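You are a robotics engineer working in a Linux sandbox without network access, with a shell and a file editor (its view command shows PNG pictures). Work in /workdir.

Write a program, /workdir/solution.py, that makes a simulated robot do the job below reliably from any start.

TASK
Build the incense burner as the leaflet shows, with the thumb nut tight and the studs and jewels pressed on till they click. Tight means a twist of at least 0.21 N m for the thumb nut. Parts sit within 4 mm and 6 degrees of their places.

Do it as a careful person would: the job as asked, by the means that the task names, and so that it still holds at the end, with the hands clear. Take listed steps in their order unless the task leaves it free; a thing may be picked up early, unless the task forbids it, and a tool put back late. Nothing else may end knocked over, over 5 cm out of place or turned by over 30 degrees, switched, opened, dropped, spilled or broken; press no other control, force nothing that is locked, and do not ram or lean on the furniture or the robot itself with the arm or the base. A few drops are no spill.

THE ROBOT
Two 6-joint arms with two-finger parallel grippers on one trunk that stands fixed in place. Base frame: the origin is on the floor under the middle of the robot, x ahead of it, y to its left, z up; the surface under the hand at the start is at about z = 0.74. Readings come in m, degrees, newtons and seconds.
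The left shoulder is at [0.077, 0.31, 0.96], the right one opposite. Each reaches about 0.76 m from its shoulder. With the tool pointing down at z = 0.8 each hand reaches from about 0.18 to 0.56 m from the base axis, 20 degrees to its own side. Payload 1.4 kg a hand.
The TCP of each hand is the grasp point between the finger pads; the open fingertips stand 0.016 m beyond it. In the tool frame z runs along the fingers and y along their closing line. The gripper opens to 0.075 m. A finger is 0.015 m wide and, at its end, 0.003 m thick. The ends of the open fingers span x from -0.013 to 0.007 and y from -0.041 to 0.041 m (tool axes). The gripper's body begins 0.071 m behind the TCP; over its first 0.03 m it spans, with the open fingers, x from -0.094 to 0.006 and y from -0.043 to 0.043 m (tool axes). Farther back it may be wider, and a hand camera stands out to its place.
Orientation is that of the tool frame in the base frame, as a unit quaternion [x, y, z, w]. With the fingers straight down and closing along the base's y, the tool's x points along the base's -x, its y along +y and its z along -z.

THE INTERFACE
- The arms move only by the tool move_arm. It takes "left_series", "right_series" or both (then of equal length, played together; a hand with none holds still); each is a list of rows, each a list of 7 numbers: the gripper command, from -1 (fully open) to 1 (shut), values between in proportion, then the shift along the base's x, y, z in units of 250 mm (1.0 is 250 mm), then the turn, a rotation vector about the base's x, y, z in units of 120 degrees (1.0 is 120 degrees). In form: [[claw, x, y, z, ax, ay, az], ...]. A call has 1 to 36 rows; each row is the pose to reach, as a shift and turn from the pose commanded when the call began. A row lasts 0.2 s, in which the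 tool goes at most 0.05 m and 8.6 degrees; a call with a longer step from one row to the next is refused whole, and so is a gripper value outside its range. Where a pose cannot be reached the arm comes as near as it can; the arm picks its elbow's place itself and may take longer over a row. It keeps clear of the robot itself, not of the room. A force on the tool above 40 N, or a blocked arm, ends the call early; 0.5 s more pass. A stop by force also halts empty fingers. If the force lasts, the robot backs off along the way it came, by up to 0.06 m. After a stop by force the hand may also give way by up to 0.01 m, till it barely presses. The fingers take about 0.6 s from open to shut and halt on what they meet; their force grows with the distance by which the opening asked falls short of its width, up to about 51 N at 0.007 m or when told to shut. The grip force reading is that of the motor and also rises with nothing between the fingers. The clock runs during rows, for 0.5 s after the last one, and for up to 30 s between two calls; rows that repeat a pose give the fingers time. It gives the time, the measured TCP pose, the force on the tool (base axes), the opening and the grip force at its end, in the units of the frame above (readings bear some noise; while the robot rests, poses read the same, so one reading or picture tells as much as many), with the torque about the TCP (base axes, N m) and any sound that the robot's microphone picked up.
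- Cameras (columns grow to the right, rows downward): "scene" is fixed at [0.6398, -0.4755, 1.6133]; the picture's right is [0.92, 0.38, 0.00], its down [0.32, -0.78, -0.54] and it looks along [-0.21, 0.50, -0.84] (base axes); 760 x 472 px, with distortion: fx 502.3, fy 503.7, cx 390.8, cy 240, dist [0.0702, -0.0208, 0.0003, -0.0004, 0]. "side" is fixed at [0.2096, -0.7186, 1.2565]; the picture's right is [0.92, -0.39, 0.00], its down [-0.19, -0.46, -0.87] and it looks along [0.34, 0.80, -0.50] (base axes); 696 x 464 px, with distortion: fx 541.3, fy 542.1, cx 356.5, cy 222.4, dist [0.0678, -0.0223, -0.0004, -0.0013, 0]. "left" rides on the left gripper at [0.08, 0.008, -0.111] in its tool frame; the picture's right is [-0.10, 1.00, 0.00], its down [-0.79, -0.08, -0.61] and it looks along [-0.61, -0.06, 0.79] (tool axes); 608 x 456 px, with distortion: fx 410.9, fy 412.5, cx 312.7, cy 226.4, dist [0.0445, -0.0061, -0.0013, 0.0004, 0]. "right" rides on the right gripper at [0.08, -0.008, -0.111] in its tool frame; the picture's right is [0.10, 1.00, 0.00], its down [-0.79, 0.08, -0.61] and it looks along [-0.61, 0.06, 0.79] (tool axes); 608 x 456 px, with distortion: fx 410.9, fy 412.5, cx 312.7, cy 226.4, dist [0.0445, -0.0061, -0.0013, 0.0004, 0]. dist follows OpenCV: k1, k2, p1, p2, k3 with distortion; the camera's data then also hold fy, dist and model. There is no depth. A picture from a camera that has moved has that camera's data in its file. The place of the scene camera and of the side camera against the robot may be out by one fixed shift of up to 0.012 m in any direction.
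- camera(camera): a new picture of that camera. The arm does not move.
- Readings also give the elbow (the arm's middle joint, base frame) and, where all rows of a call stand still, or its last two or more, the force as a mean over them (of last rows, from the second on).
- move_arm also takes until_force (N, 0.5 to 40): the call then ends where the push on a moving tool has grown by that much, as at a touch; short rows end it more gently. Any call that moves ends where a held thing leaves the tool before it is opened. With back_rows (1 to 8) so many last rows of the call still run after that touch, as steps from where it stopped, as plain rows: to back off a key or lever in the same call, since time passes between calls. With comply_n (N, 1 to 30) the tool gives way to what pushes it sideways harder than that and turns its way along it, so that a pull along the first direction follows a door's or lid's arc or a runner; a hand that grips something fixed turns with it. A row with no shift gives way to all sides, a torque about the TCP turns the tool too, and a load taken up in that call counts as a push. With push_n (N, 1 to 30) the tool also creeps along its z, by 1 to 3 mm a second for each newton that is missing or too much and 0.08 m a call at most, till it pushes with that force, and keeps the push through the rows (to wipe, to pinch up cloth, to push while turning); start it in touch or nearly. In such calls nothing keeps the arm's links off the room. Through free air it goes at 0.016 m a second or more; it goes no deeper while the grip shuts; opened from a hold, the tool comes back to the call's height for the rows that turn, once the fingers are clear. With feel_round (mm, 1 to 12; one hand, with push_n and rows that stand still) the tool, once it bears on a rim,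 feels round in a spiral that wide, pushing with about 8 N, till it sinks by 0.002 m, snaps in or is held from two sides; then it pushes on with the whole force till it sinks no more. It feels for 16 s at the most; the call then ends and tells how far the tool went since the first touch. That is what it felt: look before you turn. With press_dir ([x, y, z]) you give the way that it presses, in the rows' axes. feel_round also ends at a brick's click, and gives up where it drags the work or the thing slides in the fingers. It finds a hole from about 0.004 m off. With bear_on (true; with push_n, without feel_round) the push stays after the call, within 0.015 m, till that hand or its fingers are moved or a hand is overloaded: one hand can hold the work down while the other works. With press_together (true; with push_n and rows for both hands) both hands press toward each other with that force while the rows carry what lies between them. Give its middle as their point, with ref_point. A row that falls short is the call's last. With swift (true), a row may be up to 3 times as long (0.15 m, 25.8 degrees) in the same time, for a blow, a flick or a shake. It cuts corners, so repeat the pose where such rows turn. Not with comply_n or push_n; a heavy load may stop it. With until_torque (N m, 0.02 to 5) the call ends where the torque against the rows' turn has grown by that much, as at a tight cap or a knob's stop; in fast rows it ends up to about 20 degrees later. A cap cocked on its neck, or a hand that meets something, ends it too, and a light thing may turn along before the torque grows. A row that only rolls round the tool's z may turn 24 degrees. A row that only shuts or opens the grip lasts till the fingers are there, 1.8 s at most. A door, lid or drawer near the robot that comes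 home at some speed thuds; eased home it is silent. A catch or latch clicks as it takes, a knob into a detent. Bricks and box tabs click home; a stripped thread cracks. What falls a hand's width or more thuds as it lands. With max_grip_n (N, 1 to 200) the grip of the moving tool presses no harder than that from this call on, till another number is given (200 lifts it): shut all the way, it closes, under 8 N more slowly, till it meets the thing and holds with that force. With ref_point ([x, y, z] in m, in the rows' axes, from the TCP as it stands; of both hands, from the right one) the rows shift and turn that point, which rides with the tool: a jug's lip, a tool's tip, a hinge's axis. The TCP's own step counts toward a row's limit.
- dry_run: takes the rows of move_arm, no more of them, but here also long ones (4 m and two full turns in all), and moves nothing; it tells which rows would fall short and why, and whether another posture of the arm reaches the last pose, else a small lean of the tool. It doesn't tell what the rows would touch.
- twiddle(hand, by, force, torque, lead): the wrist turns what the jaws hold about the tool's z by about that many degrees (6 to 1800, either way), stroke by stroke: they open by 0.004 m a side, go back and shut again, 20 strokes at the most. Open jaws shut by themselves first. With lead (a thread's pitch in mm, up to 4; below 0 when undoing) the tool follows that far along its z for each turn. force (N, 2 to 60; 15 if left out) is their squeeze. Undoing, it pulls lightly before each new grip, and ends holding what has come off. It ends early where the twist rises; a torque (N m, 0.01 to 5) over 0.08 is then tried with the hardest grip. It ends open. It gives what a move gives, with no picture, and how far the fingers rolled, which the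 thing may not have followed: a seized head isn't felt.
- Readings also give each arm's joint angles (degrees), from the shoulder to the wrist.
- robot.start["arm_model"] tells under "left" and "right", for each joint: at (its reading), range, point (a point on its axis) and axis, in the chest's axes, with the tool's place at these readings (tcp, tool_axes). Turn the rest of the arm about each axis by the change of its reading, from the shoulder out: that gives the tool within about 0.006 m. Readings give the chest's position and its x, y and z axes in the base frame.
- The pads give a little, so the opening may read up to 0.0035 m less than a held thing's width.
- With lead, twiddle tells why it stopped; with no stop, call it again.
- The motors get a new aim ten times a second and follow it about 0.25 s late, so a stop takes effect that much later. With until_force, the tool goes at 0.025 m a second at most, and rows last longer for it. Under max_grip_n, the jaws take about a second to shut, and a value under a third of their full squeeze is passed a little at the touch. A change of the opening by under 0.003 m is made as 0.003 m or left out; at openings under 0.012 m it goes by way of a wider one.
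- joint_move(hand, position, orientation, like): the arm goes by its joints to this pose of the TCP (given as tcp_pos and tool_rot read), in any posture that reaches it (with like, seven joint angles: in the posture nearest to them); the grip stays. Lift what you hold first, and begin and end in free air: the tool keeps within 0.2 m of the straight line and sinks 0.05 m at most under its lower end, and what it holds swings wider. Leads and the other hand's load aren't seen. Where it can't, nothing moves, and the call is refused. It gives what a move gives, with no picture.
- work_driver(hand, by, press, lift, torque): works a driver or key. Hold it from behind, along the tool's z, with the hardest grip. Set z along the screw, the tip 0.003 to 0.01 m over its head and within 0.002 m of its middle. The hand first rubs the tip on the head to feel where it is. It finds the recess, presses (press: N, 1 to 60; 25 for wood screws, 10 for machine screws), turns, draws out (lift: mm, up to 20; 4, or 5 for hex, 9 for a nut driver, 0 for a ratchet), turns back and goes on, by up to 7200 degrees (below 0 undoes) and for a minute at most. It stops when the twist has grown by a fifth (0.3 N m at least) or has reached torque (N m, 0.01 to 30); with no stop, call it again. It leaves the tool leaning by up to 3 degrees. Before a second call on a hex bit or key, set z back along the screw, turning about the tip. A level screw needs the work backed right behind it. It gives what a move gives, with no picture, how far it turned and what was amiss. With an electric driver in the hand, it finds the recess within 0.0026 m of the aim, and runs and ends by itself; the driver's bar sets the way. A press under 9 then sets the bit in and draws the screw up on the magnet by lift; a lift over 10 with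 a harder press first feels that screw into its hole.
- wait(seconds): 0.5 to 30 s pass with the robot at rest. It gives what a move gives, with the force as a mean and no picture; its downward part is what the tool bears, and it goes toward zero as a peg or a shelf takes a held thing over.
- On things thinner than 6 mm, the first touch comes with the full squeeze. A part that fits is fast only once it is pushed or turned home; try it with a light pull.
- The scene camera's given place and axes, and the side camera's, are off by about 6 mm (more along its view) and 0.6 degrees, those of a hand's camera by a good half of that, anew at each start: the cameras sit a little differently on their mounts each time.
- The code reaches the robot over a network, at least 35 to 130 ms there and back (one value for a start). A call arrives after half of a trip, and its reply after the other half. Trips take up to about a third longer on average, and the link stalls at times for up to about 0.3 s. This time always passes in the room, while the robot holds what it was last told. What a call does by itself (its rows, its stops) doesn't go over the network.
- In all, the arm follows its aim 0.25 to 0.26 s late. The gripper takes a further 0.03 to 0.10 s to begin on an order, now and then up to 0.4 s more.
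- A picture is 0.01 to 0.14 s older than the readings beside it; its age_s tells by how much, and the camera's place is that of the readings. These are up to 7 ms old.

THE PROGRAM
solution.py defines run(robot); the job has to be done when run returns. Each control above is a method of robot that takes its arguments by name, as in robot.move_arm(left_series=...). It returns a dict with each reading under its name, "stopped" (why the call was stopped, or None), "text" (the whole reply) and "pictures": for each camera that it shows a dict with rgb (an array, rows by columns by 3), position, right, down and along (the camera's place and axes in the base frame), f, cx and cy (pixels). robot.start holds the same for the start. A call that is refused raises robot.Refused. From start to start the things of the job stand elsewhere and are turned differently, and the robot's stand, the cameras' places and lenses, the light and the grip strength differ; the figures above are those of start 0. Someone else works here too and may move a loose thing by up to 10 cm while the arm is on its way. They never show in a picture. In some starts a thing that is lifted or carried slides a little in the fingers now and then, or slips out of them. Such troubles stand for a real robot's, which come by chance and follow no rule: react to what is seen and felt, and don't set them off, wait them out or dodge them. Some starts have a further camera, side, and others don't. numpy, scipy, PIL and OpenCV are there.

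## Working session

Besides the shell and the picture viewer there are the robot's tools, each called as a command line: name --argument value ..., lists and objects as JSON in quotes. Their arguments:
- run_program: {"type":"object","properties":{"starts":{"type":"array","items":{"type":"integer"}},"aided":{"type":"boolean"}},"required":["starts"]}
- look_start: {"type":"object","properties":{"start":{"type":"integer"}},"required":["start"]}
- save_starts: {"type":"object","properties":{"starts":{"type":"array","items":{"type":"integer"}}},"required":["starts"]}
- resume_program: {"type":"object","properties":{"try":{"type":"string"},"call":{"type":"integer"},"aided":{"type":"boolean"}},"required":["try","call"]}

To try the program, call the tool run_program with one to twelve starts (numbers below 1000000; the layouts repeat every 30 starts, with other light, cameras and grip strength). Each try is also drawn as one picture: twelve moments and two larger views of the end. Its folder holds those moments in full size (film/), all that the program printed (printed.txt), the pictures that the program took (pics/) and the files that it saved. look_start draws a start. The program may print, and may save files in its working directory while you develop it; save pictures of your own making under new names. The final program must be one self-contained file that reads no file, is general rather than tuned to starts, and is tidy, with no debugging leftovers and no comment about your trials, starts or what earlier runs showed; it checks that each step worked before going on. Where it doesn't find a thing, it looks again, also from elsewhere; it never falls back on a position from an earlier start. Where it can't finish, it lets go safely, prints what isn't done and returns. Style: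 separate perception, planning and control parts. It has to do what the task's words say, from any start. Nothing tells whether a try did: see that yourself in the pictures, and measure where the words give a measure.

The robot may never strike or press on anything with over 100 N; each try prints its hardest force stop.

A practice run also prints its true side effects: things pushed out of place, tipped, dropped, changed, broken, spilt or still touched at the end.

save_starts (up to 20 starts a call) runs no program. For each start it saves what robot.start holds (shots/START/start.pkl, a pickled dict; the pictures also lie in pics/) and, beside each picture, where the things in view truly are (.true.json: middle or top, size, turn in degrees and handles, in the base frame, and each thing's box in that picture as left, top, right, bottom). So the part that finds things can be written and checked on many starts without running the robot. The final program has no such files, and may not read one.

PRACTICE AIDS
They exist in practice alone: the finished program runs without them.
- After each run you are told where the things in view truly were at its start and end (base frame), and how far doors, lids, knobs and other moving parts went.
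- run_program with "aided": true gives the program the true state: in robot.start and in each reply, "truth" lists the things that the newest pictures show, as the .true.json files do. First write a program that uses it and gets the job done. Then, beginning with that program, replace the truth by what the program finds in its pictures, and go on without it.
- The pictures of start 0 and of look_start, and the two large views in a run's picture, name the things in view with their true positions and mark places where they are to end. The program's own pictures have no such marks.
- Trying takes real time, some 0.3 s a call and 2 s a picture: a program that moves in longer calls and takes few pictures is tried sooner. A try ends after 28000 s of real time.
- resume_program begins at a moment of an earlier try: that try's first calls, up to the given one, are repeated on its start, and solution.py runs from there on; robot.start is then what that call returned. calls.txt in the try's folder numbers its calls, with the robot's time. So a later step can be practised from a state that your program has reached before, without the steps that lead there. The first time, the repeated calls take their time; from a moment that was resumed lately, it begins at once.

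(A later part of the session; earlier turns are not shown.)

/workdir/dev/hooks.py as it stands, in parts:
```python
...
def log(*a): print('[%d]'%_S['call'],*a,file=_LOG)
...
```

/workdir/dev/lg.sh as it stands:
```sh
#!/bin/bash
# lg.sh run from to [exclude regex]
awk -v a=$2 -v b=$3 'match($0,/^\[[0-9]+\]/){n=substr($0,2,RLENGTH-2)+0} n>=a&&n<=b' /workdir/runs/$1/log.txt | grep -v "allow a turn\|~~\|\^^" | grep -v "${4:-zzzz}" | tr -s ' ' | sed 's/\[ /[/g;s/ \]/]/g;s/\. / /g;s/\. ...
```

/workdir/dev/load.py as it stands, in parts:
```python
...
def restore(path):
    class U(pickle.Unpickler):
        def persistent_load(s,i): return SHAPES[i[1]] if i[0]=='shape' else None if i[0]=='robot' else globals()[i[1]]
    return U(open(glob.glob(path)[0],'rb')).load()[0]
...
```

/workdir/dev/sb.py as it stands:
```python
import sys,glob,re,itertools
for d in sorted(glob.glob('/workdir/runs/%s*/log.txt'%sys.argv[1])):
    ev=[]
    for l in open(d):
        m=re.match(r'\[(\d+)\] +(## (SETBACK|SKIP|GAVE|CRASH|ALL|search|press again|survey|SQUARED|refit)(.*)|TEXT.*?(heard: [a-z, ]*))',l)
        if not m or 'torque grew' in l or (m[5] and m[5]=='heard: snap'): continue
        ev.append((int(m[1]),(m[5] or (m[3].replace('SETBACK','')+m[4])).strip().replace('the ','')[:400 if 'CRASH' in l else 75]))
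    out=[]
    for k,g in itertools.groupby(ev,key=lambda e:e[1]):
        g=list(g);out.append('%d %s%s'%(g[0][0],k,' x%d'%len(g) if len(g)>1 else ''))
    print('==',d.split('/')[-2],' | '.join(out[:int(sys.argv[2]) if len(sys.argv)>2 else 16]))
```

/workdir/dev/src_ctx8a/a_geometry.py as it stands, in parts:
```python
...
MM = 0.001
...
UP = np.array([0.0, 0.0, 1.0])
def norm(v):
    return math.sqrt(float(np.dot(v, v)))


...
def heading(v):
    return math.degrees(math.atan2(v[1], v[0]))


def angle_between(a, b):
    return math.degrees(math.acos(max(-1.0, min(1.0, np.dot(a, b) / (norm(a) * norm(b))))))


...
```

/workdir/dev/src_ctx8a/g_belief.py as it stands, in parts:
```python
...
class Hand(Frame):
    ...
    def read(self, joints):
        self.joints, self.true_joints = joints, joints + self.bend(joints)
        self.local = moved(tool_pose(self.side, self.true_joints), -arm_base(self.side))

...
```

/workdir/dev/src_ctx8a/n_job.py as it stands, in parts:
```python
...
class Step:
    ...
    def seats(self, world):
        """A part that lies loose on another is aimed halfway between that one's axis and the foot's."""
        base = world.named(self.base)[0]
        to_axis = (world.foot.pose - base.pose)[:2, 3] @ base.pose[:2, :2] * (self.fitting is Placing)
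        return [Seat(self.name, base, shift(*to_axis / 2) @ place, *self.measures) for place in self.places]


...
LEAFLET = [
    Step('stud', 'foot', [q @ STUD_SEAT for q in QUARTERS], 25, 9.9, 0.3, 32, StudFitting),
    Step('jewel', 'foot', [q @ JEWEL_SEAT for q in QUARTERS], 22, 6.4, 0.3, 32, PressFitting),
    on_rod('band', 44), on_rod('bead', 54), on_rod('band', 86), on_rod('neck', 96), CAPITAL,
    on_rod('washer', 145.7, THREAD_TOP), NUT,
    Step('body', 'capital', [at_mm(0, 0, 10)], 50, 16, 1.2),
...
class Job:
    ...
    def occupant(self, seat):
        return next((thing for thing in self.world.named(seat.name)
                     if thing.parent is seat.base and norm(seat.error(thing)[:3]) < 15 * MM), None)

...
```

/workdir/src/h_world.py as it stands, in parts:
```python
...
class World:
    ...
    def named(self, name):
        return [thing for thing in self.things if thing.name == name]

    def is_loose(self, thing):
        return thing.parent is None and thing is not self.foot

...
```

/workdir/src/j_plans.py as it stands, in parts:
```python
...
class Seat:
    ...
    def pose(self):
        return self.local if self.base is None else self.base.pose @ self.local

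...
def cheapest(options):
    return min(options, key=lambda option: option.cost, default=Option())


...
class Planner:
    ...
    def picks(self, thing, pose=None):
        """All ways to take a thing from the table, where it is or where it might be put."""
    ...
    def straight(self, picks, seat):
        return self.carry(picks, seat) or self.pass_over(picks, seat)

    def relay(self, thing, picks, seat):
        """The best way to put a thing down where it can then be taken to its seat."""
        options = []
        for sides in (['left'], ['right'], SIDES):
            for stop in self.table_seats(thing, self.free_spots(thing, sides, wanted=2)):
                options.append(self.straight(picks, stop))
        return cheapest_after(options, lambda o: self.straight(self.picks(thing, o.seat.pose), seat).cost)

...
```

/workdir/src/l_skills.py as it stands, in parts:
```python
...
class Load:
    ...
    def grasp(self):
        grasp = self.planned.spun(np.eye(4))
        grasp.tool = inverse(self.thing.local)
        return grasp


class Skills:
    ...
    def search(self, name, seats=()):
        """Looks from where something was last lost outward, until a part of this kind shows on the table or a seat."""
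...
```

```bash
cd /workdir; python dev/sb.py 033
```

```text
== 033_start158 37 survey [('stud', 7), ('lid', 6), ('foot', 5), ('jewel', 5), ('jewel', 4)] [ | 205 stud is not where it was | 281 search stud | 283 search room for stud | 304 stud lies another way round x3 | 319 stud is not where it was | 324 stud lies another way round x2 | 371 could not fit 1 more stud: stud lies another way round | 371 SKIP | 935 refit Squaring capital [ 0.2 -0.3 -0.2 -0.4 -0.5 -5.6] | 956 SQUARED -0.1 | 1064 refit Lifting lid [-2.3 -2.9  1.3  0.2  0.3 -1.4] | 1109 refit Lifting lid [-3.6  0.7  0.8  0.2  0.6 -0.2] | 1149 lid does not get to middle of its seat | 1155 lid does not get down to table | 1186 ALL DONE
== 033_start159 37 survey [('foot', 8), ('body', 8), ('liner', 7), ('jewel', 7)] [] | 203 a pose is out of left arm's reach | 407 refit Pressing jewel [ 0.5 -0.2  1.   0.1  0.3 -0. ] | 892 refit Squaring capital [ 0.7  0.9 -0.2 -0.   0.4 -6. ] | 914 SQUARED 1.6 | 1015 body does not find its way in | 1150 refit Lifting lid [ 2.8 -3.6  1.  -0.5 -0.6  0.4] | 1193 ALL DONE
== 033_start170 37 survey [('jewel', 7), ('lid', 7), ('stud', 4)] [] | 245 stud is not where it was x2 | 458 jewel has missed its seat | 967 refit Squaring capital [ 0.7 -0.4 -0.1  0.4  0.1 -6.2] | 989 SQUARED 0.8 | 1146 refit Lifting lid [ 3.3 -3.7  1.  -0.3 -0.5  0.5] | 1181 refit Lifting lid [-1.  -3.9  0.6 -0.6  0.3  0.1] | 1199 ALL DONE
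== 033_start174 37 survey [('stud', 6), ('neck', 6)] [] | 163 heard: thud | 163 right arm was stopped (stopped in row 11 (right hand): held thing left tool | 271 search stud x2 | 276 search room for stud | 294 search stud | 296 search room for stud | 296 liner cannot be taken | 296 search stud | 298 search room for stud | 315 search stud | 319 search room for stud | 377 could not fit 1 more stud: liner cannot be taken | 377 SKIP | 430 jewel has missed its seat | 438 jewel does not get down to table
== 033_start175 37 survey [('body', 5)] [] | 244 stud lies another way round x2 | 391 jewel is not on its seat | 574 search jewel | 587 jewel is not where it was | 587 search jewel | 1087 refit Squaring capital [ 0.3 -0.4 -0.3 -0.1  0.2 -6.2] | 1109 SQUARED 0.3 | 1223 ALL DONE
== 033_start176 37 survey [] [] | 102 a pose is out of right arm's reach | 148 stud cannot be taken as planned | 205 stud is not where it was x2 | 413 jewel is not on its seat | 522 foot does not get down to table | 527 search jewel | 538 jewel is not where it was | 538 search jewel | 564 left arm was stopped (stopped in row 11 (left hand): held thing left tool;  | 564 search jewel | 592 jewel lies another way round | 620 jewel is not in fingers | 620 could not fit 1 more jewel: jewel is not in fingers | 620 GAVE UP
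== 033_start177 37 survey [('neck', 8), ('stud', 7)] [] | 901 refit Squaring capital [ 0.2 -0.2 -0.  -0.1 -0.3 -6.1] | 922 SQUARED 0.1 | 1063 ALL DONE
== 033_start178 37 survey [('stud', 8), ('capital', 6)] [] | 57 jewel is not where it was | 59 stud is not where it was | 82 jewel is not where it was | 588 refit Pressing jewel [ 0.1 -0.5  0.3  1.4 -0.1  0. ] | 994 refit Squaring capital [ 0.5 -0.8 -0.4 -0.1  0.  -6.3] | 1016 SQUARED -0.0 | 1138 refit Lifting lid [ 1.7 -3.1  0.9 -0.1 -0.4  0.1] | 1161 ALL DONE
== 033_start179 37 survey [] [] | 931 refit Squaring capital [-0.4  0.2  0.1 -0.3 -0.  -6.4] | 954 SQUARED -0.0 | 983 refit Lifting body [-0.9  3.1  0.3 -0.   0.1 -0.7] | 1079 refit Lifting lid [ 2.2  2.4  0.5  0.2 -0.2 -0.2] | 1102 refit Lifting lid [ 2.5  2.4  0.6  0.3 -0.2  0.3] | 1131 refit Lifting lid [ 3.5  1.2  0.6  0.3 -0.2 -0. ] | 1168 lid does not get to middle of its seat | 1218 refit Lifting lid [ 1.7  3.   0.4  0.1 -0.3  0.3] | 1246 ALL DONE
```

```bash
cd /workdir && for s in 158 159 170 174 175 176 177 178 179; do echo -n "$s snap $(grep -c 'heard.*snap' runs/033_start$s/log.txt) pop $(grep -c 'heard.*pop' runs/033_start$s/log.txt); "; done; echo; grep "##" runs/033_start174/log.txt | awk -F'[][]' '$2>140 && $2<380' | tr -s ' ' | cut -c1-170; N=30 dev/lg.sh 033_start174 155 163
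```

```text
158 snap 7 pop 0; 159 snap 8 pop 0; 170 snap 8 pop 0; 174 snap 7 pop 0; 175 snap 8 pop 0; 176 snap 7 pop 0; 177 snap 8 pop 0; 178 snap 8 pop 0; 179 snap 8 pop 0; 
[152] ## DONE stud [-0.1 0.3 0.4 -0.2 0. -0. ] clicked cpu 44
[152] ## move stud right cost 4.7 tilt 5 [ 585. -338. 749.] to [426. 4. 760.]
[162] ## pass cost 4.7 [ 312. 84. 1032.]
[163] ## SETBACK the right arm was stopped (stopped in row 11 (right hand): the held thing left the tool; the commanded pose is now the measured one)
[163] ## move stud right cost 6.0 tilt 15 [ 411. -237. 749.] to [310. 5. 760.]
[172] ## pass cost 4.7 [517. 60. 881.]
[187] ## fit stud left cost 1.0 tilt 34 [-46. 49. 82. 43. 33. -73.]
[219] ## DONE stud [-0.1 -0.1 0.4 -0.1 -0. 0. ] clicked cpu 52
[219] ## move stud right cost 4.8 tilt -5 [ 562. -181. 749.] to [311. 122. 760.]
[230] ## pass cost 4.1 [442. 96. 969.]
[246] ## fit stud left cost 0.7 tilt 30 [-28. 16. 139. 6. -22. 43.]
[271] ## DONE stud [ 0.1 0.3 0.8 0.1 -0.1 0. ] clicked cpu 57
[271] ## search stud
[274] ## search stud
[276] ## search room for stud
[276] ## move body right cost 0.3 tilt 25 [588. -84. 789.] to [ 560. -340. 740.]
[294] ## search stud
[296] ## search room for stud
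[296] ## SETBACK the liner cannot be taken
[296] ## search stud
[298] ## search room for stud
[298] ## move body right cost 0.6 tilt 20 [ 560. -339. 790.] to [ 580. -200. 740.]
[315] ## search stud
[319] ## search room for stud
[319] ## move body right cost 1.4 tilt 30 [ 582. -199. 790.] to [ 540. -400. 740.]
[338] ## move stud right cost 3.7 tilt 0 [ 661. -134. 746.] to [310. 4. 759.]
[353] ## pass cost 3.8 [408. 56. 950.]
[377] ## SETBACK could not fit 1 more stud: the liner cannot be taken
[377] ## SKIP
[377] ## move jewel left cost 0.6 tilt 10 [461. 279. 746.] to [367. 96. 771.]
[155] fit right foot None
[155] fit right foot None
[155] fit right stud n171 sup 0.75 surprise 1.6 [-2.9 -0.1 -0.1 2.6 1 1.9]
[156] nudge r [1.6 1.5 27.7] -> [0.3 0.5 -0.1 0.3 0.1 -0] F [-1.1, -0.1, 1.0]
[157] fit right foot None
[157] fit right foot None
[157] fit right stud n168 sup 0.79 surprise 0.8 [0.2 -0.1 0 0.4 -0.1 0.2]
[158] nudge r [0.1 0.9 9.9] -> [0.9 0.8 0.1 0.1 0 -0.2] F [0.1, 0.6, 0.5]
[159] gap r 0.0 -> 3.4 54.1
[160] fit right stud n103 sup 0.88 surprise 0.7 [0.5 0.4 -0 0.4 -0.4 0.1]
[162] fit right stud n103 sup 0.89 surprise 0.4 [0.3 0.2 -0.1 -0 0 -0]
[162] ## pass cost 4.7 [312 84 1032]
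[163] TEXT move_arm stopped in row 11 (right hand): the held thing left the tool; the commanded pose is now the measured one ['heard: thud', 'stopped in row 11 (right han
[163] ## SETBACK the right arm was stopped (stopped in row 11 (right hand): the held thing left the tool; the commanded pose is now the measured one)
[163] ## move stud right cost 6.0 tilt 15 [411 -237 749] to [310 5 760]
```

View /workdir/runs/033_start174/film.png

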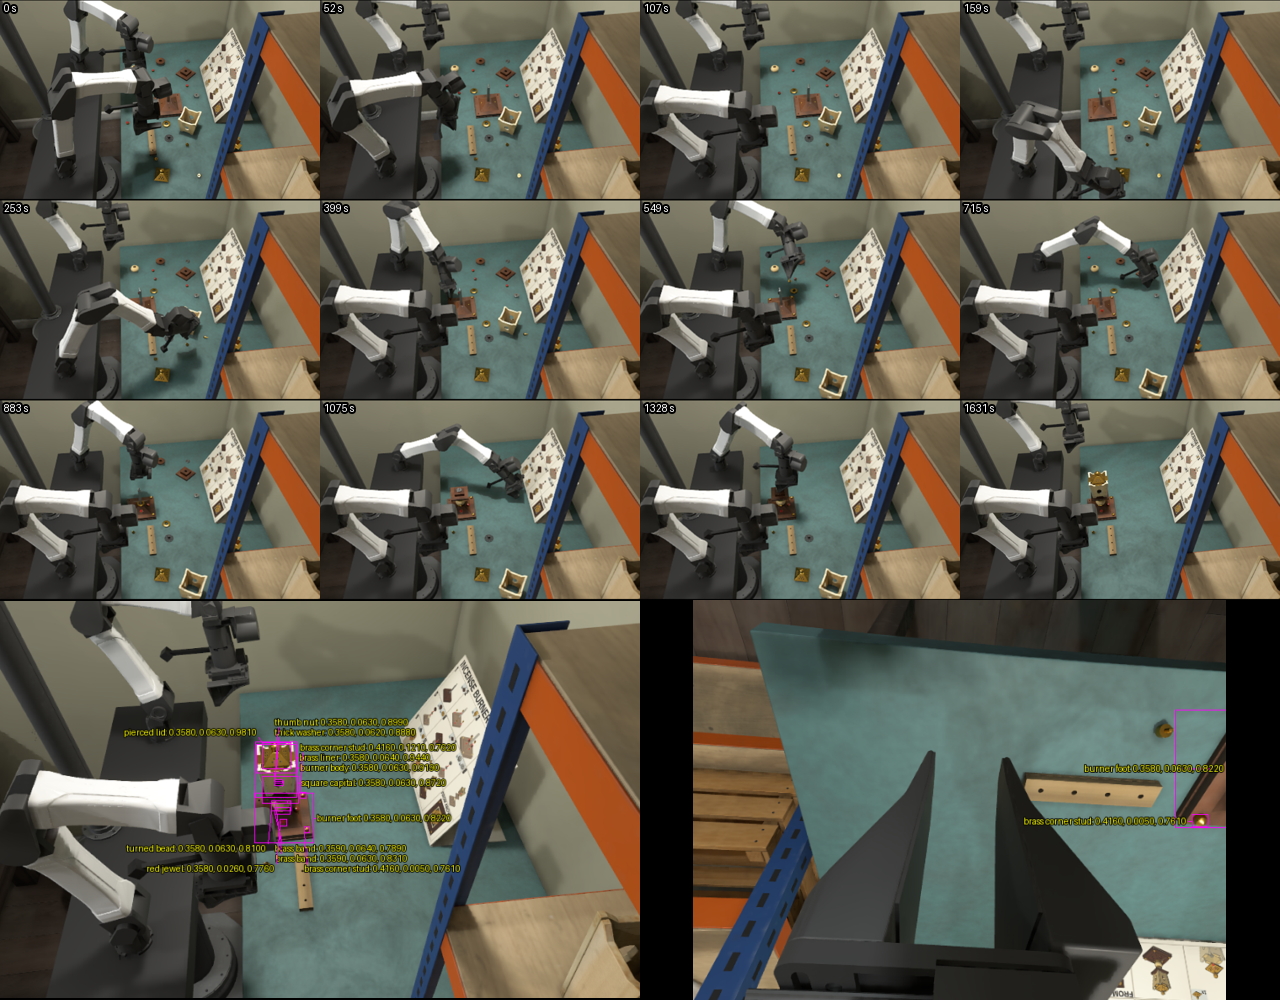

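```bash
cd /workdir && ls runs/033_start174/cp | sed -n 4,18p | tr '\n' ' '; cat > dev/t21.py <<'E'
# t21.py name cpglob... : picks for loose things
import sys
exec(open('/workdir/dev/load.py').read())
for g in sys.argv[2:]:
  for f in sorted(glob.glob('/workdir/runs/'+g)):
    job=restore(f)[0];print(os.path.basename(f),'front %.2f'%job.planner.room.front,[(t.name) for t in job.hemmed_in])
    step=[s for s in LEAFLET if s.name==sys.argv[1]][0];seats=[s for s in step.seats(job.world) if job.occupant(s) is None]
    for t in job.world.named(sys.argv[1]):
        if job.world.is_loose(t):
            P=job.picks(t);near=sorted((round((norm((o.middle-t.middle)[:2])-o.shape.radius)/MM),o.name) for o in job.world.things if o is not t)[:2]
            print('  ',(t.middle/MM).round(),'tilt %.0f head %.0f ev %.0f'%(angle_between(t.pose[:3,2],UP),heading(t.pose[:3,2]),t.evidence),near,[(p.side[0],round(float(p.cost),1),round(p.grasp.width/MM)) for p in sorted(P,key=lambda p:p.cost)[:4]],
                  'straight %.1f relay %.1f'%(cheapest(job.planner.straight(P,s) for s in seats).cost,job.planner.relay(t,P,seats[0]).cost))
E
python dev/t21.py stud '033_start174/cp/02[79]*' '033_start174/cp/03[13]*'; N=40 dev/lg.sh 033_start174 352 377 "fit "
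```

```text
0219_stud_t332.3.pkl 0271_stud_t413.8.pkl 0274_stud_t421.0.pkl 0276_stud_t424.5.pkl 0294_stud_t447.7.pkl 0296_stud_t450.5.pkl 0298_stud_t454.0.pkl 0315_stud_t474.5.pkl 0319_stud_t483.6.pkl 0338_stud_t509.5.pkl 0377_jewel_t560.4.pkl 0404_jewel_t595.5.pkl 0432_jewel_t635.6.pkl 0439_jewel_t647.7.pkl 0479_jewel_t695.4.pkl 0271_stud_t413.8.pkl front 0.73 []
0274_stud_t421.0.pkl front 0.73 []
   [ 661. -134.  746.] tilt 90 head 175 ev 5 [(29, 'body'), (78, 'liner')] [] straight inf relay inf
0276_stud_t424.5.pkl front 0.73 []
   [ 661. -134.  746.] tilt 90 head 177 ev 5 [(29, 'body'), (78, 'liner')] [] straight inf relay inf
0294_stud_t447.7.pkl front 0.73 ['stud']
   [ 661. -135.  746.] tilt 90 head 177 ev 5 [(78, 'liner'), (157, 'grate')] [] straight inf relay inf
0296_stud_t450.5.pkl front 0.73 ['stud', 'stud', 'liner']
   [ 662. -135.  746.] tilt 90 head 175 ev 7 [(78, 'liner'), (157, 'grate')] [] straight inf relay inf
0298_stud_t454.0.pkl front 0.73 ['liner', 'stud', 'stud']
   [ 662. -135.  746.] tilt 90 head 174 ev 7 [(78, 'liner'), (157, 'grate')] [] straight inf relay inf
0315_stud_t474.5.pkl front 0.73 ['stud', 'liner', 'stud', 'stud']
   [ 662. -134.  746.] tilt 90 head 174 ev 7 [(44, 'body'), (78, 'liner')] [] straight inf relay inf
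0319_stud_t483.6.pkl front 0.73 ['liner', 'stud', 'stud', 'stud']
   [ 660. -135.  746.] tilt 90 head 171 ev 5 [(42, 'body'), (79, 'liner')] [] straight inf relay inf
0338_stud_t509.5.pkl front 0.73 ['stud', 'stud', 'stud', 'liner', 'stud']
   [ 661. -134.  746.] tilt 90 head 171 ev 5 [(79, 'liner'), (156, 'grate')] [('r', 4.8, 14)] straight inf relay inf
[353] ## pass cost 3.8 [408 56 950]
[359] nudge l [-4.4 17.7 20.9] -> [1.2 -1.1 1.9 -0.1 -0.4 -0.3] F [-0.4, -0.3, 0.4]
[361] nudge l [0.4 5.6 9.6] -> [0.5 1.9 0.6 0.3 0 0.1] F [-0.3, 0.7, 1.3]
[362] nudge l [0.5 1.9 0.6] -> [0.8 1 -0.4 -0 -0.1 0.2] F [1.8, 1.1, 1.5]
[363] gap l 0.0 -> 3.0 53.8
[365] gap r 19.8 -> 19.4 0.0
[372] nudge l [-16.8 -5.1 25.8] -> [-1.5 -2.3 0.8 -0.3 -0.4 -0.2] F [-1.4, 2.5, 0.7]
[373] nudge l [-1.5 -2.3 7.8] -> [-0.9 -0.5 1.9 0.2 -0 -0.2] F [-0.5, 1.2, 0.5]
[375] gap l 14.4 -> 14.4 0.0
[377] ## SKIP
[377] ## move jewel left cost 0.6 tilt 10 [461 279 746] to [367 96 771]
```

```bash
cd /workdir && grep "##" runs/033_start158/log.txt | awk -F'[][]' '$2>185 && $2<372' | tr -s ' ' | cut -c1-170; python dev/t21.py stud '033_start158/cp/028*' '033_start158/cp/03[0-6]*'
```

```text
[202] ## DONE stud [ 0.2 0.3 0.6 0. -0.2 0. ] clicked cpu 55
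[202] ## move stud right cost 2.1 tilt 0 [215. 25. 746.] to [321. 43. 760.]
[205] ## SETBACK the stud is not where it was
[205] ## move stud left cost 12.4 tilt 0 [214. 23. 749.] to [259. -20. 750.]
[230] ## move stud left cost 7.9 tilt -40 [261. -21. 749.] to [437. 42. 760.]
[239] ## pass cost 2.9 [ 337. -189. 887.]
[254] ## fit stud right cost 0.5 tilt 28 [43. 48. 85. 20. -7. 17.]
[281] ## DONE stud [0.1 0.2 0.1 0.1 0. 0. ] clicked cpu 76
[281] ## search stud
[283] ## search room for stud
[283] ## move body right cost 0.3 tilt 20 [ 422. -164. 789.] to [ 360. -400. 740.]
[300] ## move stud left cost 13.3 tilt 0 [ 354. -164. 746.] to [ 379. -200. 750.]
[304] ## SETBACK the stud lies another way round
[304] ## move stud right cost 17.8 tilt 65 [ 353. -170. 746.] to [259. -20. 750.]
[309] ## SETBACK the stud lies another way round
[309] ## move stud left cost 15.4 tilt 0 [ 354. -164. 746.] to [ 419. -160. 750.]
[314] ## SETBACK the stud lies another way round
[314] ## move stud right cost 19.6 tilt 65 [ 354. -170. 746.] to [259. -20. 750.]
[319] ## SETBACK the stud is not where it was
[319] ## move stud left cost 15.3 tilt 0 [ 353. -165. 746.] to [ 419. -160. 750.]
[324] ## SETBACK the stud lies another way round
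[324] ## move stud right cost 18.8 tilt 65 [ 352. -170. 746.] to [259. -20. 750.]
[329] ## SETBACK the stud lies another way round
[329] ## move stud left cost 16.3 tilt 0 [ 353. -165. 746.] to [ 419. -160. 750.]
[352] ## move stud right cost 22.2 tilt 65 [240. -20. 749.] to [259. -20. 750.]
[371] ## SETBACK could not fit 1 more stud: the stud lies another way round
[371] ## SKIP
[371] ## move jewel right cost 0.4 tilt 10 [257. 80. 746.] to [378. 68. 771.]
0281_stud_t431.2.pkl front 0.64 []
   [ 353. -164.  746.] tilt 90 head -97 ev 7 [(9, 'body'), (10, 'strip')] [] straight inf relay inf
0283_stud_t435.4.pkl front 0.64 []
   [ 354. -164.  746.] tilt 90 head -98 ev 4 [(9, 'body'), (11, 'strip')] [] straight inf relay inf
0300_stud_t456.4.pkl front 0.64 ['stud']
   [ 354. -164.  746.] tilt 90 head -98 ev 4 [(11, 'strip'), (93, 'lid')] [('r', 4.3, 14), ('r', 4.9, 14), ('r', 5.2, 14), ('r', 5.9, 14)] straight inf relay 13.3
0304_stud_t473.2.pkl front 0.64 ['stud']
   [ 353. -170.  746.] tilt 90 head 83 ev 4 [(16, 'strip'), (89, 'lid')] [('r', 7.7, 4), ('r', 8.6, 4), ('r', 10.5, 4), ('r', 11.3, 4)] straight 12.5 relay 20.0
0309_stud_t488.5.pkl front 0.64 ['stud']
   [ 354. -164.  746.] tilt 90 head -94 ev 4 [(10, 'strip'), (94, 'lid')] [('r', 4.1, 14), ('r', 4.2, 14), ('r', 4.3, 14), ('r', 4.9, 14)] straight inf relay 15.9
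0314_stud_t508.1.pkl front 0.64 ['stud']
   [ 354. -170.  746.] tilt 90 head 84 ev 4 [(16, 'strip'), (90, 'lid')] [('r', 7.0, 4), ('r', 8.5, 4), ('r', 9.6, 4), ('r', 12.3, 4)] straight 11.7 relay 20.0
0319_stud_t522.8.pkl front 0.64 ['stud']
   [ 353. -165.  746.] tilt 90 head -95 ev 6 [(11, 'strip'), (94, 'lid')] [('r', 3.4, 14), ('r', 5.0, 14), ('r', 5.1, 14), ('r', 5.1, 14)] straight inf relay 16.2
0324_stud_t542.5.pkl front 0.64 ['stud']
   [ 352. -170.  746.] tilt 90 head 84 ev 6 [(16, 'strip'), (90, 'lid')] [('r', 7.5, 4), ('r', 8.3, 4), ('r', 10.3, 4), ('r', 12.6, 4)] straight 12.0 relay 21.4
0329_stud_t557.4.pkl front 0.64 ['stud']
   [ 353. -165.  746.] tilt 90 head -95 ev 6 [(11, 'strip'), (94, 'lid')] [('r', 3.9, 14), ('r', 4.1, 14), ('r', 4.8, 14), ('r', 5.3, 14)] straight inf relay 16.9
0352_stud_t597.0.pkl front 0.64 ['stud']
   [240. -20. 749.] tilt 145 head -0 ev 6 [(31, 'strip'), (74, 'jewel')] [('r', 9.4, 4), ('r', 13.0, 4)] straight 14.9 relay 25.1
```

```bash
cd /workdir && grep "##" runs/033_start176/log.txt | awk -F'[][]' '$2>370' | tr -s ' ' | cut -c1-170
```

```text
[413] ## SETBACK the jewel is not on its seat
[413] ## move jewel right cost 0.7 tilt 5 [ 453. -153. 746.] to [366. 2. 771.]
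[422] ## fit jewel right cost 0.7 tilt 5 [ 28. 37. 113. 5. 30. 38.]
[441] ## DONE jewel [ 0.1 -0. 0.5 -1.2 0. -0. ] clicked cpu 76
[441] ## move jewel right cost 0.9 tilt 10 [ 535. -136. 746.] to [340. -80. 740.]
[459] ## move jewel left cost 1.3 tilt 30 [339. -81. 746.] to [399. 37. 771.]
[470] ## fit jewel left cost 0.7 tilt 27 [-29. 63. 58. 65. -25. 9.]
[491] ## DONE jewel [ 0.4 -0.3 0.2 -0. 0. 0. ] clicked cpu 80
[491] ## move band left cost 0.4 tilt -5 [432. 144. 745.] to [440. 200. 740.]
[508] ## move foot left cost 0.4 tilt 15 [366. 36. 822.] to [370. 40. 740.]
[522] ## SETBACK the foot does not get down to the table
[527] ## search jewel
[536] ## move jewel right cost 6.1 tilt 0 [342. -46. 747.] to [354. 78. 771.]
[538] ## SETBACK the jewel is not where it was
[538] ## search jewel
[547] ## move jewel left cost 3.4 tilt 0 [284. -93. 747.] to [354. 78. 771.]
[564] ## SETBACK the left arm was stopped (stopped in row 11 (left hand): the held thing left the tool; the commanded pose is now the measured one)
[564] ## search jewel
[566] ## move jewel left cost 4.0 tilt 0 [364. 292. 746.] to [354. 78. 771.]
[590] ## move jewel left cost 3.2 tilt 0 [381. 469. 747.] to [354. 79. 771.]
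[592] ## SETBACK the jewel lies another way round
[592] ## move jewel left cost 3.8 tilt 0 [380. 470. 747.] to [354. 79. 771.]
[611] ## move jewel left cost 1.8 tilt 0 [419. 404. 747.] to [354. 79. 771.]
[620] ## SETBACK the jewel is not in the fingers
[620] ## SETBACK could not fit 1 more jewel: the jewel is not in the fingers
[620] ## GAVE UP
```

```bash
cd /workdir && cat dev/z.py; R=90 S=300 python dev/z.py 5 033s158:304,309,314,319,324,333,335,340,348,352
```

```text
# z.py cols run:calls  -> zoom around the fingertips
import sys
exec(open('/workdir/dev/load.py').read())
ims=[];R=int(os.environ.get('R',70));S=int(os.environ.get('S',250))
for a in sys.argv[2:]:
    run,items=a.split(':')
    for c in items.split(','):
        for d in (0,-1,1,-2,2,-3,3,-4,4,-5,5):
            try: p=shot(run,int(c)+d);c=str(int(c)+d);break
            except KeyError: pass
        u,v=int(p.middle[0]),int(p.middle[1])+int(os.environ.get('DV',-35))
        im=cv2.resize((255*(np.clip(p.rgb[v-R:v+R,u-R:u+R,::-1],0,255)/255)**.7).astype(np.uint8)[::-1,::-1],(S,S),interpolation=cv2.INTER_CUBIC)
        ims.append(label(im,run+' '+c))
sheet(ims,int(sys.argv[1]))
```

View /workdir/dev/v.png

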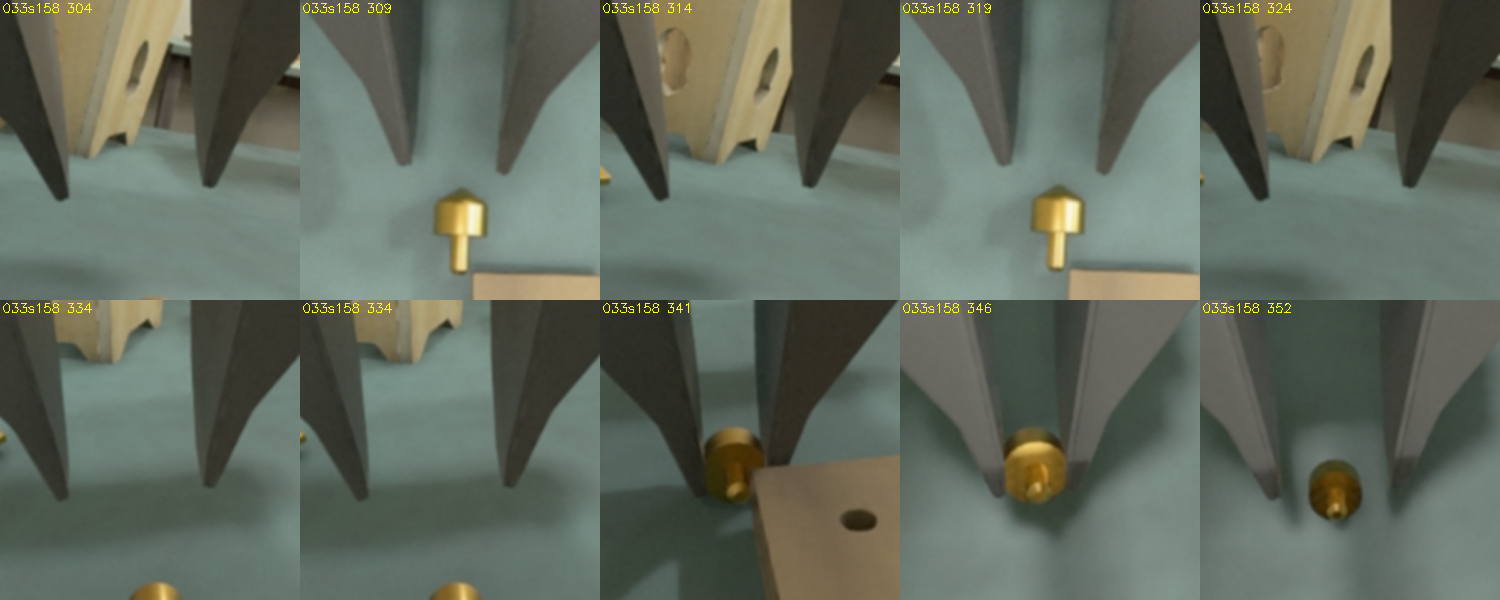

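```bash
cd /workdir && N=50 dev/lg.sh 033_start176 392 413 "fit .* foot"; R=90 S=250 python dev/z.py 6 033s176:398,404,409,411,413,551,555,560,570,574,578,583,590,592,598,605,611,616
```

```text
[392] sink jewel AT [1 0.4 -1.8 0.6 -0.4 0] F [2.1, -2.3, 0.3]
[393] lean [-0 0.8 -2.9] F [-0.9, 0.4, 1.5]
[394] lean [-0 1.9 -6.7] F [0.8, -2.7, 7.5]
[395] fit left jewel n162 sup 0.68 surprise 0.2 [0 0 0 0.1 -0 -0]
[395] fit left jewel n162 sup 0.69 surprise 0.4 [-0.1 0.2 0.4 0.7 -0.3 -0.2]
[395] look jewel AT [1.7 0.1 -1.8 0.3 -0.3 -0] F [0.8, -2.7, 7.5]
[396] lean [-0 3.9 -13.5] F [1.7, -5.7, 14.4]
[397] lean [-0 5.1 -17.8] F [0.5, -5.1, 16.9]
[398] lean [-0 6.3 -22.1] F [-0.3, -5.9, 21.8]
[399] lean [-0.1 7.6 -26.4] F [0.8, -5.4, 24.3]
[400] lean [-0.1 8.8 -30.8] F [0.0, -7.9, 29.5]
[401] lean [-0 1.1 -3.8] F [-1.2, 1.0, 3.6]
[402] fit left jewel n125 sup 0.45 surprise 4.3 [-0.7 0.8 -0.3 -0 -0 -0]
[402] fit left jewel n125 sup 0.46 surprise 1.6 [-1 1 -0.3 -0 0.7 0.5]
[402] look jewel AT [4.2 2.3 -7.7 0.7 -1.1 -0] F [-1.2, 1.0, 3.6]
[403] lean [0 0 0] F [0.8, -4.0, 0.2]
[405] gap l 23.8 -> 24.1 0.1
[407] fit left jewel n235 sup 0.22 surprise 2.4 [-0.1 -0.7 0.1 0.3 1.5 1.1]
[411] fit right jewel None
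[413] fit right jewel None
[413] ## SETBACK the jewel is not on its seat
[413] ## move jewel right cost 0.7 tilt 5 [453 -153 746] to [366 2 771]
```

View /workdir/dev/v.png

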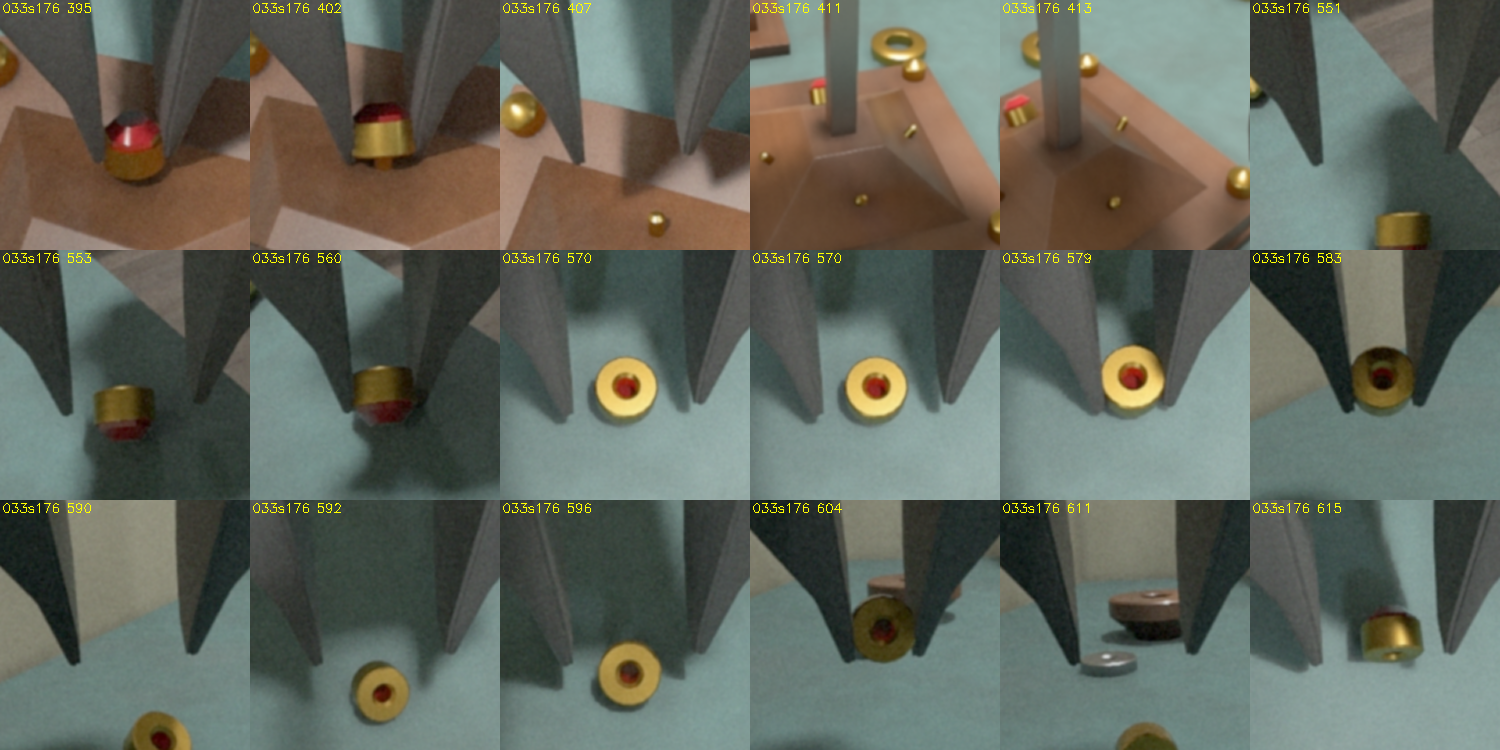

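```bash
cd /workdir && cat > dev/t22.py <<'E'
# state before each press and its result
import glob,re,sys,numpy as np
name=sys.argv[1];rows=[]
for run in sys.argv[2:]:
  for f in sorted(glob.glob(f'/workdir/runs/{run}_*/log.txt')):
    L=open(f).read().split('\n');last=None
    for i,l in enumerate(L):
        m=re.search(r'look (\w+) AT \[([^\]]*)\]',l)
        if m: last=(m[1],np.array(m[2].split(),float),i)
        m=re.search(r'lean \[([^\]]*)\]',l)
        if m and last and last[0]==name and i==last[2]+1 and 13<np.linalg.norm(np.array(m[1].split(),float))<15:
            n=0;click=False;after=None
            for k in L[i-1:i+40]:
                if 'snap' in k: click=True;break
                if ' lean ' in k: n+=1
                g=re.search(r'look (\w+) AT \[([^\]]*)\]',k)
                if g and n: after=np.array(g[2].split(),float)[:3];break
            rows.append((f[14:26],l.split(']')[0][1:],last[1][:3],click,n,after))
        elif 'snap' in l and last and last[0]==name and i==last[2]+1: rows.append((f[14:26],'',last[1][:3],True,0,None))
ok=np.array([r[2] for r in rows if r[3]]);print(len(ok),'clicked; z pct',np.percentile(ok[:,2],[0,10,25,50,75,90,100]),'aside',np.percentile(np.hypot(*ok[:,:2].T),[50,90,100]).round(1),'mean xy',ok[:,:2].mean(0).round(2),'steps',np.bincount([r[4] for r in rows if r[3]]))
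for r in rows:
    if not r[3]: print(r)
E
python dev/t22.py jewel 029 030 033; python dev/t22.py stud 029 030 033; N=14 dev/lg.sh 033_start176 517 523 "fit .* stud";  N=14 dev/lg.sh 033_start174 434 438;  N=14 dev/lg.sh 033_start158 1151 1155
```

```text
93 clicked; z pct [-6.7  -5.4  -5.1  -4.8  -4.4  -3.72 -1.8 ] aside [0.8 2.2 3.5] mean xy [ 0.93 -0.02] steps [12 34 32 13  2]
('029_start150', '496', array([ 2.8,  0.1, -2.2]), False, 6, array([ 1.7,  0.4, -4.6]))
('029_start152', '704', array([ 3.9, -0.8, -2. ]), False, 6, array([ 5.3, -2.3, -6.8]))
('029_start156', '459', array([ 3. ,  1. , -1.9]), False, 6, array([ 2. ,  1.1, -4.8]))
('030_start170', '404', array([ 3.3,  0.7, -2.3]), False, 6, array([ 6.6,  3.6, -8.1]))
('030_start170', '442', array([ 0.7,  0.8, -2.3]), False, 6, array([ 0.8, -0.1, -4.3]))
('030_start171', '393', array([ 0.3, -0.4, -5.2]), False, 6, array([ 0.4, -0.3, -5.1]))
('030_start172', '364', array([ 0.3,  1.2, -2.4]), False, 6, array([ 0.3,  0.9, -6.9]))
('033_start159', '396', array([ 2.8, -0.1, -2.2]), False, 6, array([ 1.2, -0.3, -4.2]))
('033_start170', '452', array([ 2.5,  0.4, -2. ]), False, 6, array([-0.8, -0.8, -1.3]))
('033_start174', '424', array([ 2.3,  0.5, -2.2]), False, 6, array([ 5.3,  2.7, -7.4]))
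('033_start175', '376', array([ 0.1,  0.9, -2.7]), False, 6, array([ 0.5,  0.1, -4.3]))
('033_start176', '396', array([ 1.7,  0.1, -1.8]), False, 6, array([ 4.2,  2.3, -7.7]))
('033_start178', '577', array([ 0.9, -1. , -2.1]), False, 6, array([ 0.6, -0.8, -2.4]))
91 clicked; z pct [-4.3 -3.6 -3.4 -3.  -2.8 -2.5 -1.7] aside [0.8 1.5 2.3] mean xy [0.1  0.19] steps [ 3 38 42  7  1]
('029_start157', '153', array([ 0.5,  0.3, -2.1]), False, 6, array([ 2.1, -0.9, -7.1]))
[517] fit left foot n174 sup 0.34 surprise 0.9 [-0.1 -0.1 -0.2 -0 0 -0]
[517] fit left foot n148 sup 0.36 surprise 2.3 [-30.5 1.6 -2.9 0.8 13.5 1.4]
[517] fit left foot n148 sup 0.36 surprise 2.3 [-30.5 1.6 -2.9 0.8 13.5 1.4]
[519] fit left foot n175 sup 0.43 surprise 2.8 [-0.7 0.3 0.2 0.1 0.2 -0.1]
[519] fit left foot n170 sup 0.43 surprise 0.6 [-1 0.7 0.6 0.5 0.5 -0.5]
[520] nudge l [1.3 -1.8 68.9] -> [-3.9 0.5 23.5 -0.8 -0.1 0.1] F [0.8, 0.0, 6.9]
[521] nudge l [-3.9 0.5 30.5] -> [-3.9 0.5 28.7 -1.3 -0.6 0.7] F [-1.9, 2.2, 17.7]
[522] nudge l [-3.9 0.5 28.7] -> [-4 0.3 23.5 -0.9 0 0.8] F [-5.7, 5.7, 27.3]
[522] ## SETBACK the foot does not get down to the table
[435] fit left jewel n169 sup 0.32 surprise 5.2 [-0.5 -0.8 -0.9 0.2 -0.3 -0]
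[435] fit left jewel n108 sup 0.86 surprise 4.1 [-3.8 -2 4.9 -14.5 26.1 0]
[436] nudge l [4.4 1.3 40.4] -> [1.6 1.2 1.1 -0.1 -0.5 -0] F [-0.1, 0.3, 2.4]
[437] nudge l [1.6 1.2 8.1] -> [6.2 3 7.2 1.2 -2 0.1] F [-1.2, 0.5, 4.2]
[438] nudge l [6.2 3 7.2] -> [6.1 4.1 7.1 1.1 -1.9 0.2] F [-2.0, -0.5, 2.5]
[438] ## SETBACK the jewel does not get down to the table
[1152] fit left lid n224 sup 0.73 surprise 0.9 [0.2 0 0 0.1 0 -0.1]
[1153] nudge l [0.4 -0.7 29.1] -> [0.9 1.6 2 0.2 -0.1 -0] F [0.1, -1.2, 0.7]
[1154] nudge l [0.9 1.6 9] -> [1.2 0.6 8.4 0.2 -0.2 -0.1] F [-1.4, 1.0, 8.8]
[1155] nudge l [1.2 0.6 8.4] -> [1.1 0.9 7.6 0.1 -0.3 -0.1] F [-2.6, -1.2, 15.0]
[1155] ## SETBACK the lid does not get down to the table
```

```bash
cd /workdir && N=75 W=150 dev/lg.sh 033_start179 1060 1102 "fit .* \(foot\|capital\|body\)"
```

```text
[1060] fit right lid n226 sup 0.78 surprise 0.6 [0.6 0.3 0.1 0.2 -0.6 0.3]
[1062] fit right lid n232 sup 0.68 surprise 0.6 [0 -0.1 -0 0.1 0 0]
[1062] fit right lid n220 sup 0.75 surprise 1.8 [-2.2 -1 1.1 -0.2 1 0.2]
[1062] ## fit lid right cost 0.0 tilt 19 [42 20 75 63 1 13]
[1064] fit right liner n171 sup 0.55 surprise 1.4 [-0.2 -0.4 -0 0.1 -0.1 -0]
[1064] fit right lid n234 sup 0.79 surprise 0.8 [-0.1 -0 0.1 0.1 0.1 0]
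[1064] look lid AT [0.2 -0.5 18.9 -0 0.4 0.2] F [-3.6, -5.2, -3.7]
[1065] nudge r [0.6 -0.5 13.9] -> [1.1 -0.4 -2.3 -0.4 0.5 0.1] F [-1.1, -1.0, -1.8]
[1066] nudge r [1.1 -0.4 -2.3] -> [0.4 0.2 -0.8 -0.3 0.2 0.1] F [1.3, 0.6, -0.7]
[1066] hover lid AT [0.1 -0.1 4.2 -0.2 0.3 0.1] F [1.3, 0.6, -0.7]
[1067] fit right liner n201 sup 0.71 surprise 1.2 [-0.2 -0.1 0.3 0.1 -0.1 -0.1]
[1067] fit right lid n229 sup 0.74 surprise 2.2 [-2.9 -1.5 2.2 -0 0.7 0.2]
[1067] look lid AT [-2.9 -1.1 5.9 -0.3 1.2 0.3] F [1.3, 0.6, -0.7]
[1068] nudge r [-1.8 -1 11.5] -> [-1.2 -1 1.9 0.6 -0 -0.1] F [0.8, 1.6, 0.6]
[1069] nudge r [-1.2 -1 1.9] -> [-1.2 -0.7 1.9 0.2 -0.1 -0] F [-1.1, -1.5, -0.8]
[1070] nudge r [-1.2 -0.7 1.9] -> [-0.7 -0.5 1.7 0.2 -0.1 -0] F [-1.0, -0.4, -1.1]
[1071] nudge r [-0.7 -0.5 1.7] -> [-0.8 -0.2 1.5 0.1 -0.2 0.1] F [-2.0, -1.5, -0.1]
[1072] nudge r [-0.8 -0.2 1.5] -> [-0.6 -0.4 1.5 0.1 -0.2 0.1] F [-1.3, -1.6, -0.4]
[1073] nudge r [-0.6 -0.4 1.5] -> [-0.1 -0.5 1.4 0 -0.1 -0] F [-2.5, -1.7, 0.7]
[1074] nudge r [-0.1 -0.5 1.4] -> [-0.3 -0.1 1.4 0 -0.1 -0] F [-1.0, -1.1, 1.0]
[1075] nudge r [-0.3 -0.1 1.4] -> [0 -0.3 1.3 0 -0.1 -0] F [-0.5, -0.2, 1.9]
[1076] fit right liner n168 sup 0.78 surprise 1.4 [0.3 0.3 0.1 0 0.1 -0.1]
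[1076] fit right lid n235 sup 0.72 surprise 0.9 [-0 -0 0.1 0.1 -0.1 0.2]
[1076] look lid AT [-0.7 0.2 -3.7 0.2 -0.1 0.3] F [-0.5, -0.2, 1.9]
[1077] gap r 25.4 -> 25.5 0.1
[1079] fit right lid n203 sup 0.71 surprise 1.8 [1.1 1.2 0.7 0.3 -0.1 -0.5]
[1079] fit right liner n150 sup 0.70 surprise 1.4 [0.1 -0.3 0.3 0.2 0 -0.1]
[1079] fit right lid n203 sup 0.72 surprise 0.7 [-0.1 -0 0.2 0.1 -0.1 0]
[1079] ## DONE lid [2.3 2.3 0.5 0.2 -0.2 -0.2] cpu 116
[1079] ## refit Lifting lid [2.2 2.4 0.5 0.2 -0.2 -0.2]
[1081] fit right lid n205 sup 0.71 surprise 1.0 [-0.3 0.1 0.7 0.1 -0.1 0.1]
[1082] nudge r [0.7 0.8 14.9] -> [0.3 0.6 1.2 -0.2 0.3 0] F [0.6, -0.2, 2.2]
[1083] fit right lid n206 sup 0.72 surprise 1.1 [0.1 -0 0.6 0.1 -0.1 0.1]
[1084] nudge r [0.3 0.7 10.6] -> [-0.6 -0.2 -0.8 0.2 -0.2 0] F [1.3, 0.2, 1.3]
[1085] gap r 0.0 -> 16.7 52.9
[1086] ## fit lid right cost 0.2 tilt 20 [41 17 78 61 6 -2]
[1088] fit right liner n189 sup 0.60 surprise 0.7 [0.1 0.2 0 -0 0 0.1]
[1088] fit right lid n206 sup 0.69 surprise 1.1 [-0.7 -0.8 0.1 -0.6 0.6 0.5]
[1088] fit right lid n206 sup 0.78 surprise 2.9 [-2.1 -2.8 2.2 -0.2 0.1 -0.3]
[1088] look lid AT [-1.2 0.1 19.2 -0.5 1 0.8] F [-0.3, -0.2, -0.6]
[1089] nudge r [-0.2 0.5 14.3] -> [-0.4 -0.2 -1.4 -0.5 0.7 0.3] F [0.7, 1.3, 0.6]
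[1089] hover lid AT [-1.1 -0.6 3.6 -0.5 0.7 0.3] F [0.7, 1.3, 0.6]
[1090] fit right liner n238 sup 0.68 surprise 1.8 [0.1 0.5 -0.1 -0.2 -0 -0]
[1090] fit right lid n203 sup 0.78 surprise 2.6 [-1.7 -2.1 2.7 0.9 -0.5 -0.4]
[1090] look lid AT [-3 -3.1 6.3 0.5 0.2 -0.1] F [0.7, 1.3, 0.6]
[1091] nudge r [-2.6 -3.7 11.9] -> [-1.1 -1.5 2.1 0.3 -0.3 0.1] F [0.9, 0.9, 1.7]
[1092] nudge r [-1.1 -1.5 2.1] -> [-1 -1.1 1.9 0 -0.3 0] F [-1.4, -1.8, -0.9]
[1093] nudge r [-1 -1.1 1.9] -> [-0.6 -0.7 2 0.2 -0.3 0.1] F [-1.8, -2.3, -0.6]
[1094] nudge r [-0.6 -0.7 2] -> [-0 0.7 1.8 0.1 -0 -0.3] F [-1.8, 0.3, 1.3]
[1095] nudge r [-0 0.7 1.8] -> [0.8 -0.3 1.8 0.1 -0.2 0.1] F [-0.7, -0.2, 0.1]
[1096] nudge r [0.8 -0.3 1.8] -> [0.7 0 1.7 0.3 -0.1 0.1] F [0.9, 0.4, 3.8]
[1097] nudge r [0.7 0 1.7] -> [0.4 0.4 1.5 0.3 -0.1 0.2] F [0.4, -0.9, 3.6]
[1098] nudge r [0.4 0.4 1.5] -> [0.2 0.5 1.3 0.4 -0.2 -0.1] F [1.7, -0.8, 4.0]
[1099] fit right liner n172 sup 0.78 surprise 4.0 [1.1 0.4 0.4 -0 0.2 -0.2]
[1099] fit right lid n200 sup 0.60 surprise 0.8 [0.2 0 -0 0.1 -0.1 -0]
[1099] fit right lid n206 sup 0.73 surprise 2.8 [2.1 2.4 -2.1 0.3 -0.4 0]
[1099] look lid AT [-0 -0.1 -3.8 0.6 -0.3 -0.1] F [1.7, -0.8, 4.0]
[1100] gap r 25.4 -> 25.5 0.1
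[1102] fit right lid n201 sup 0.71 surprise 2.8 [2.7 2.6 0.8 0.3 -0.1 0.3]
[1102] fit right liner n189 sup 0.69 surprise 2.6 [1 0.2 -0 0 0.1 -0.1]
[1102] fit right lid n204 sup 0.71 surprise 0.7 [-0.1 -0 0.2 0.1 -0.1 0]
[1102] ## DONE lid [1.9 2.2 0.6 0.3 -0.2 0.3] cpu 119
[1102] ## refit Lifting lid [2.5 2.4 0.6 0.3 -0.2 0.3]
```

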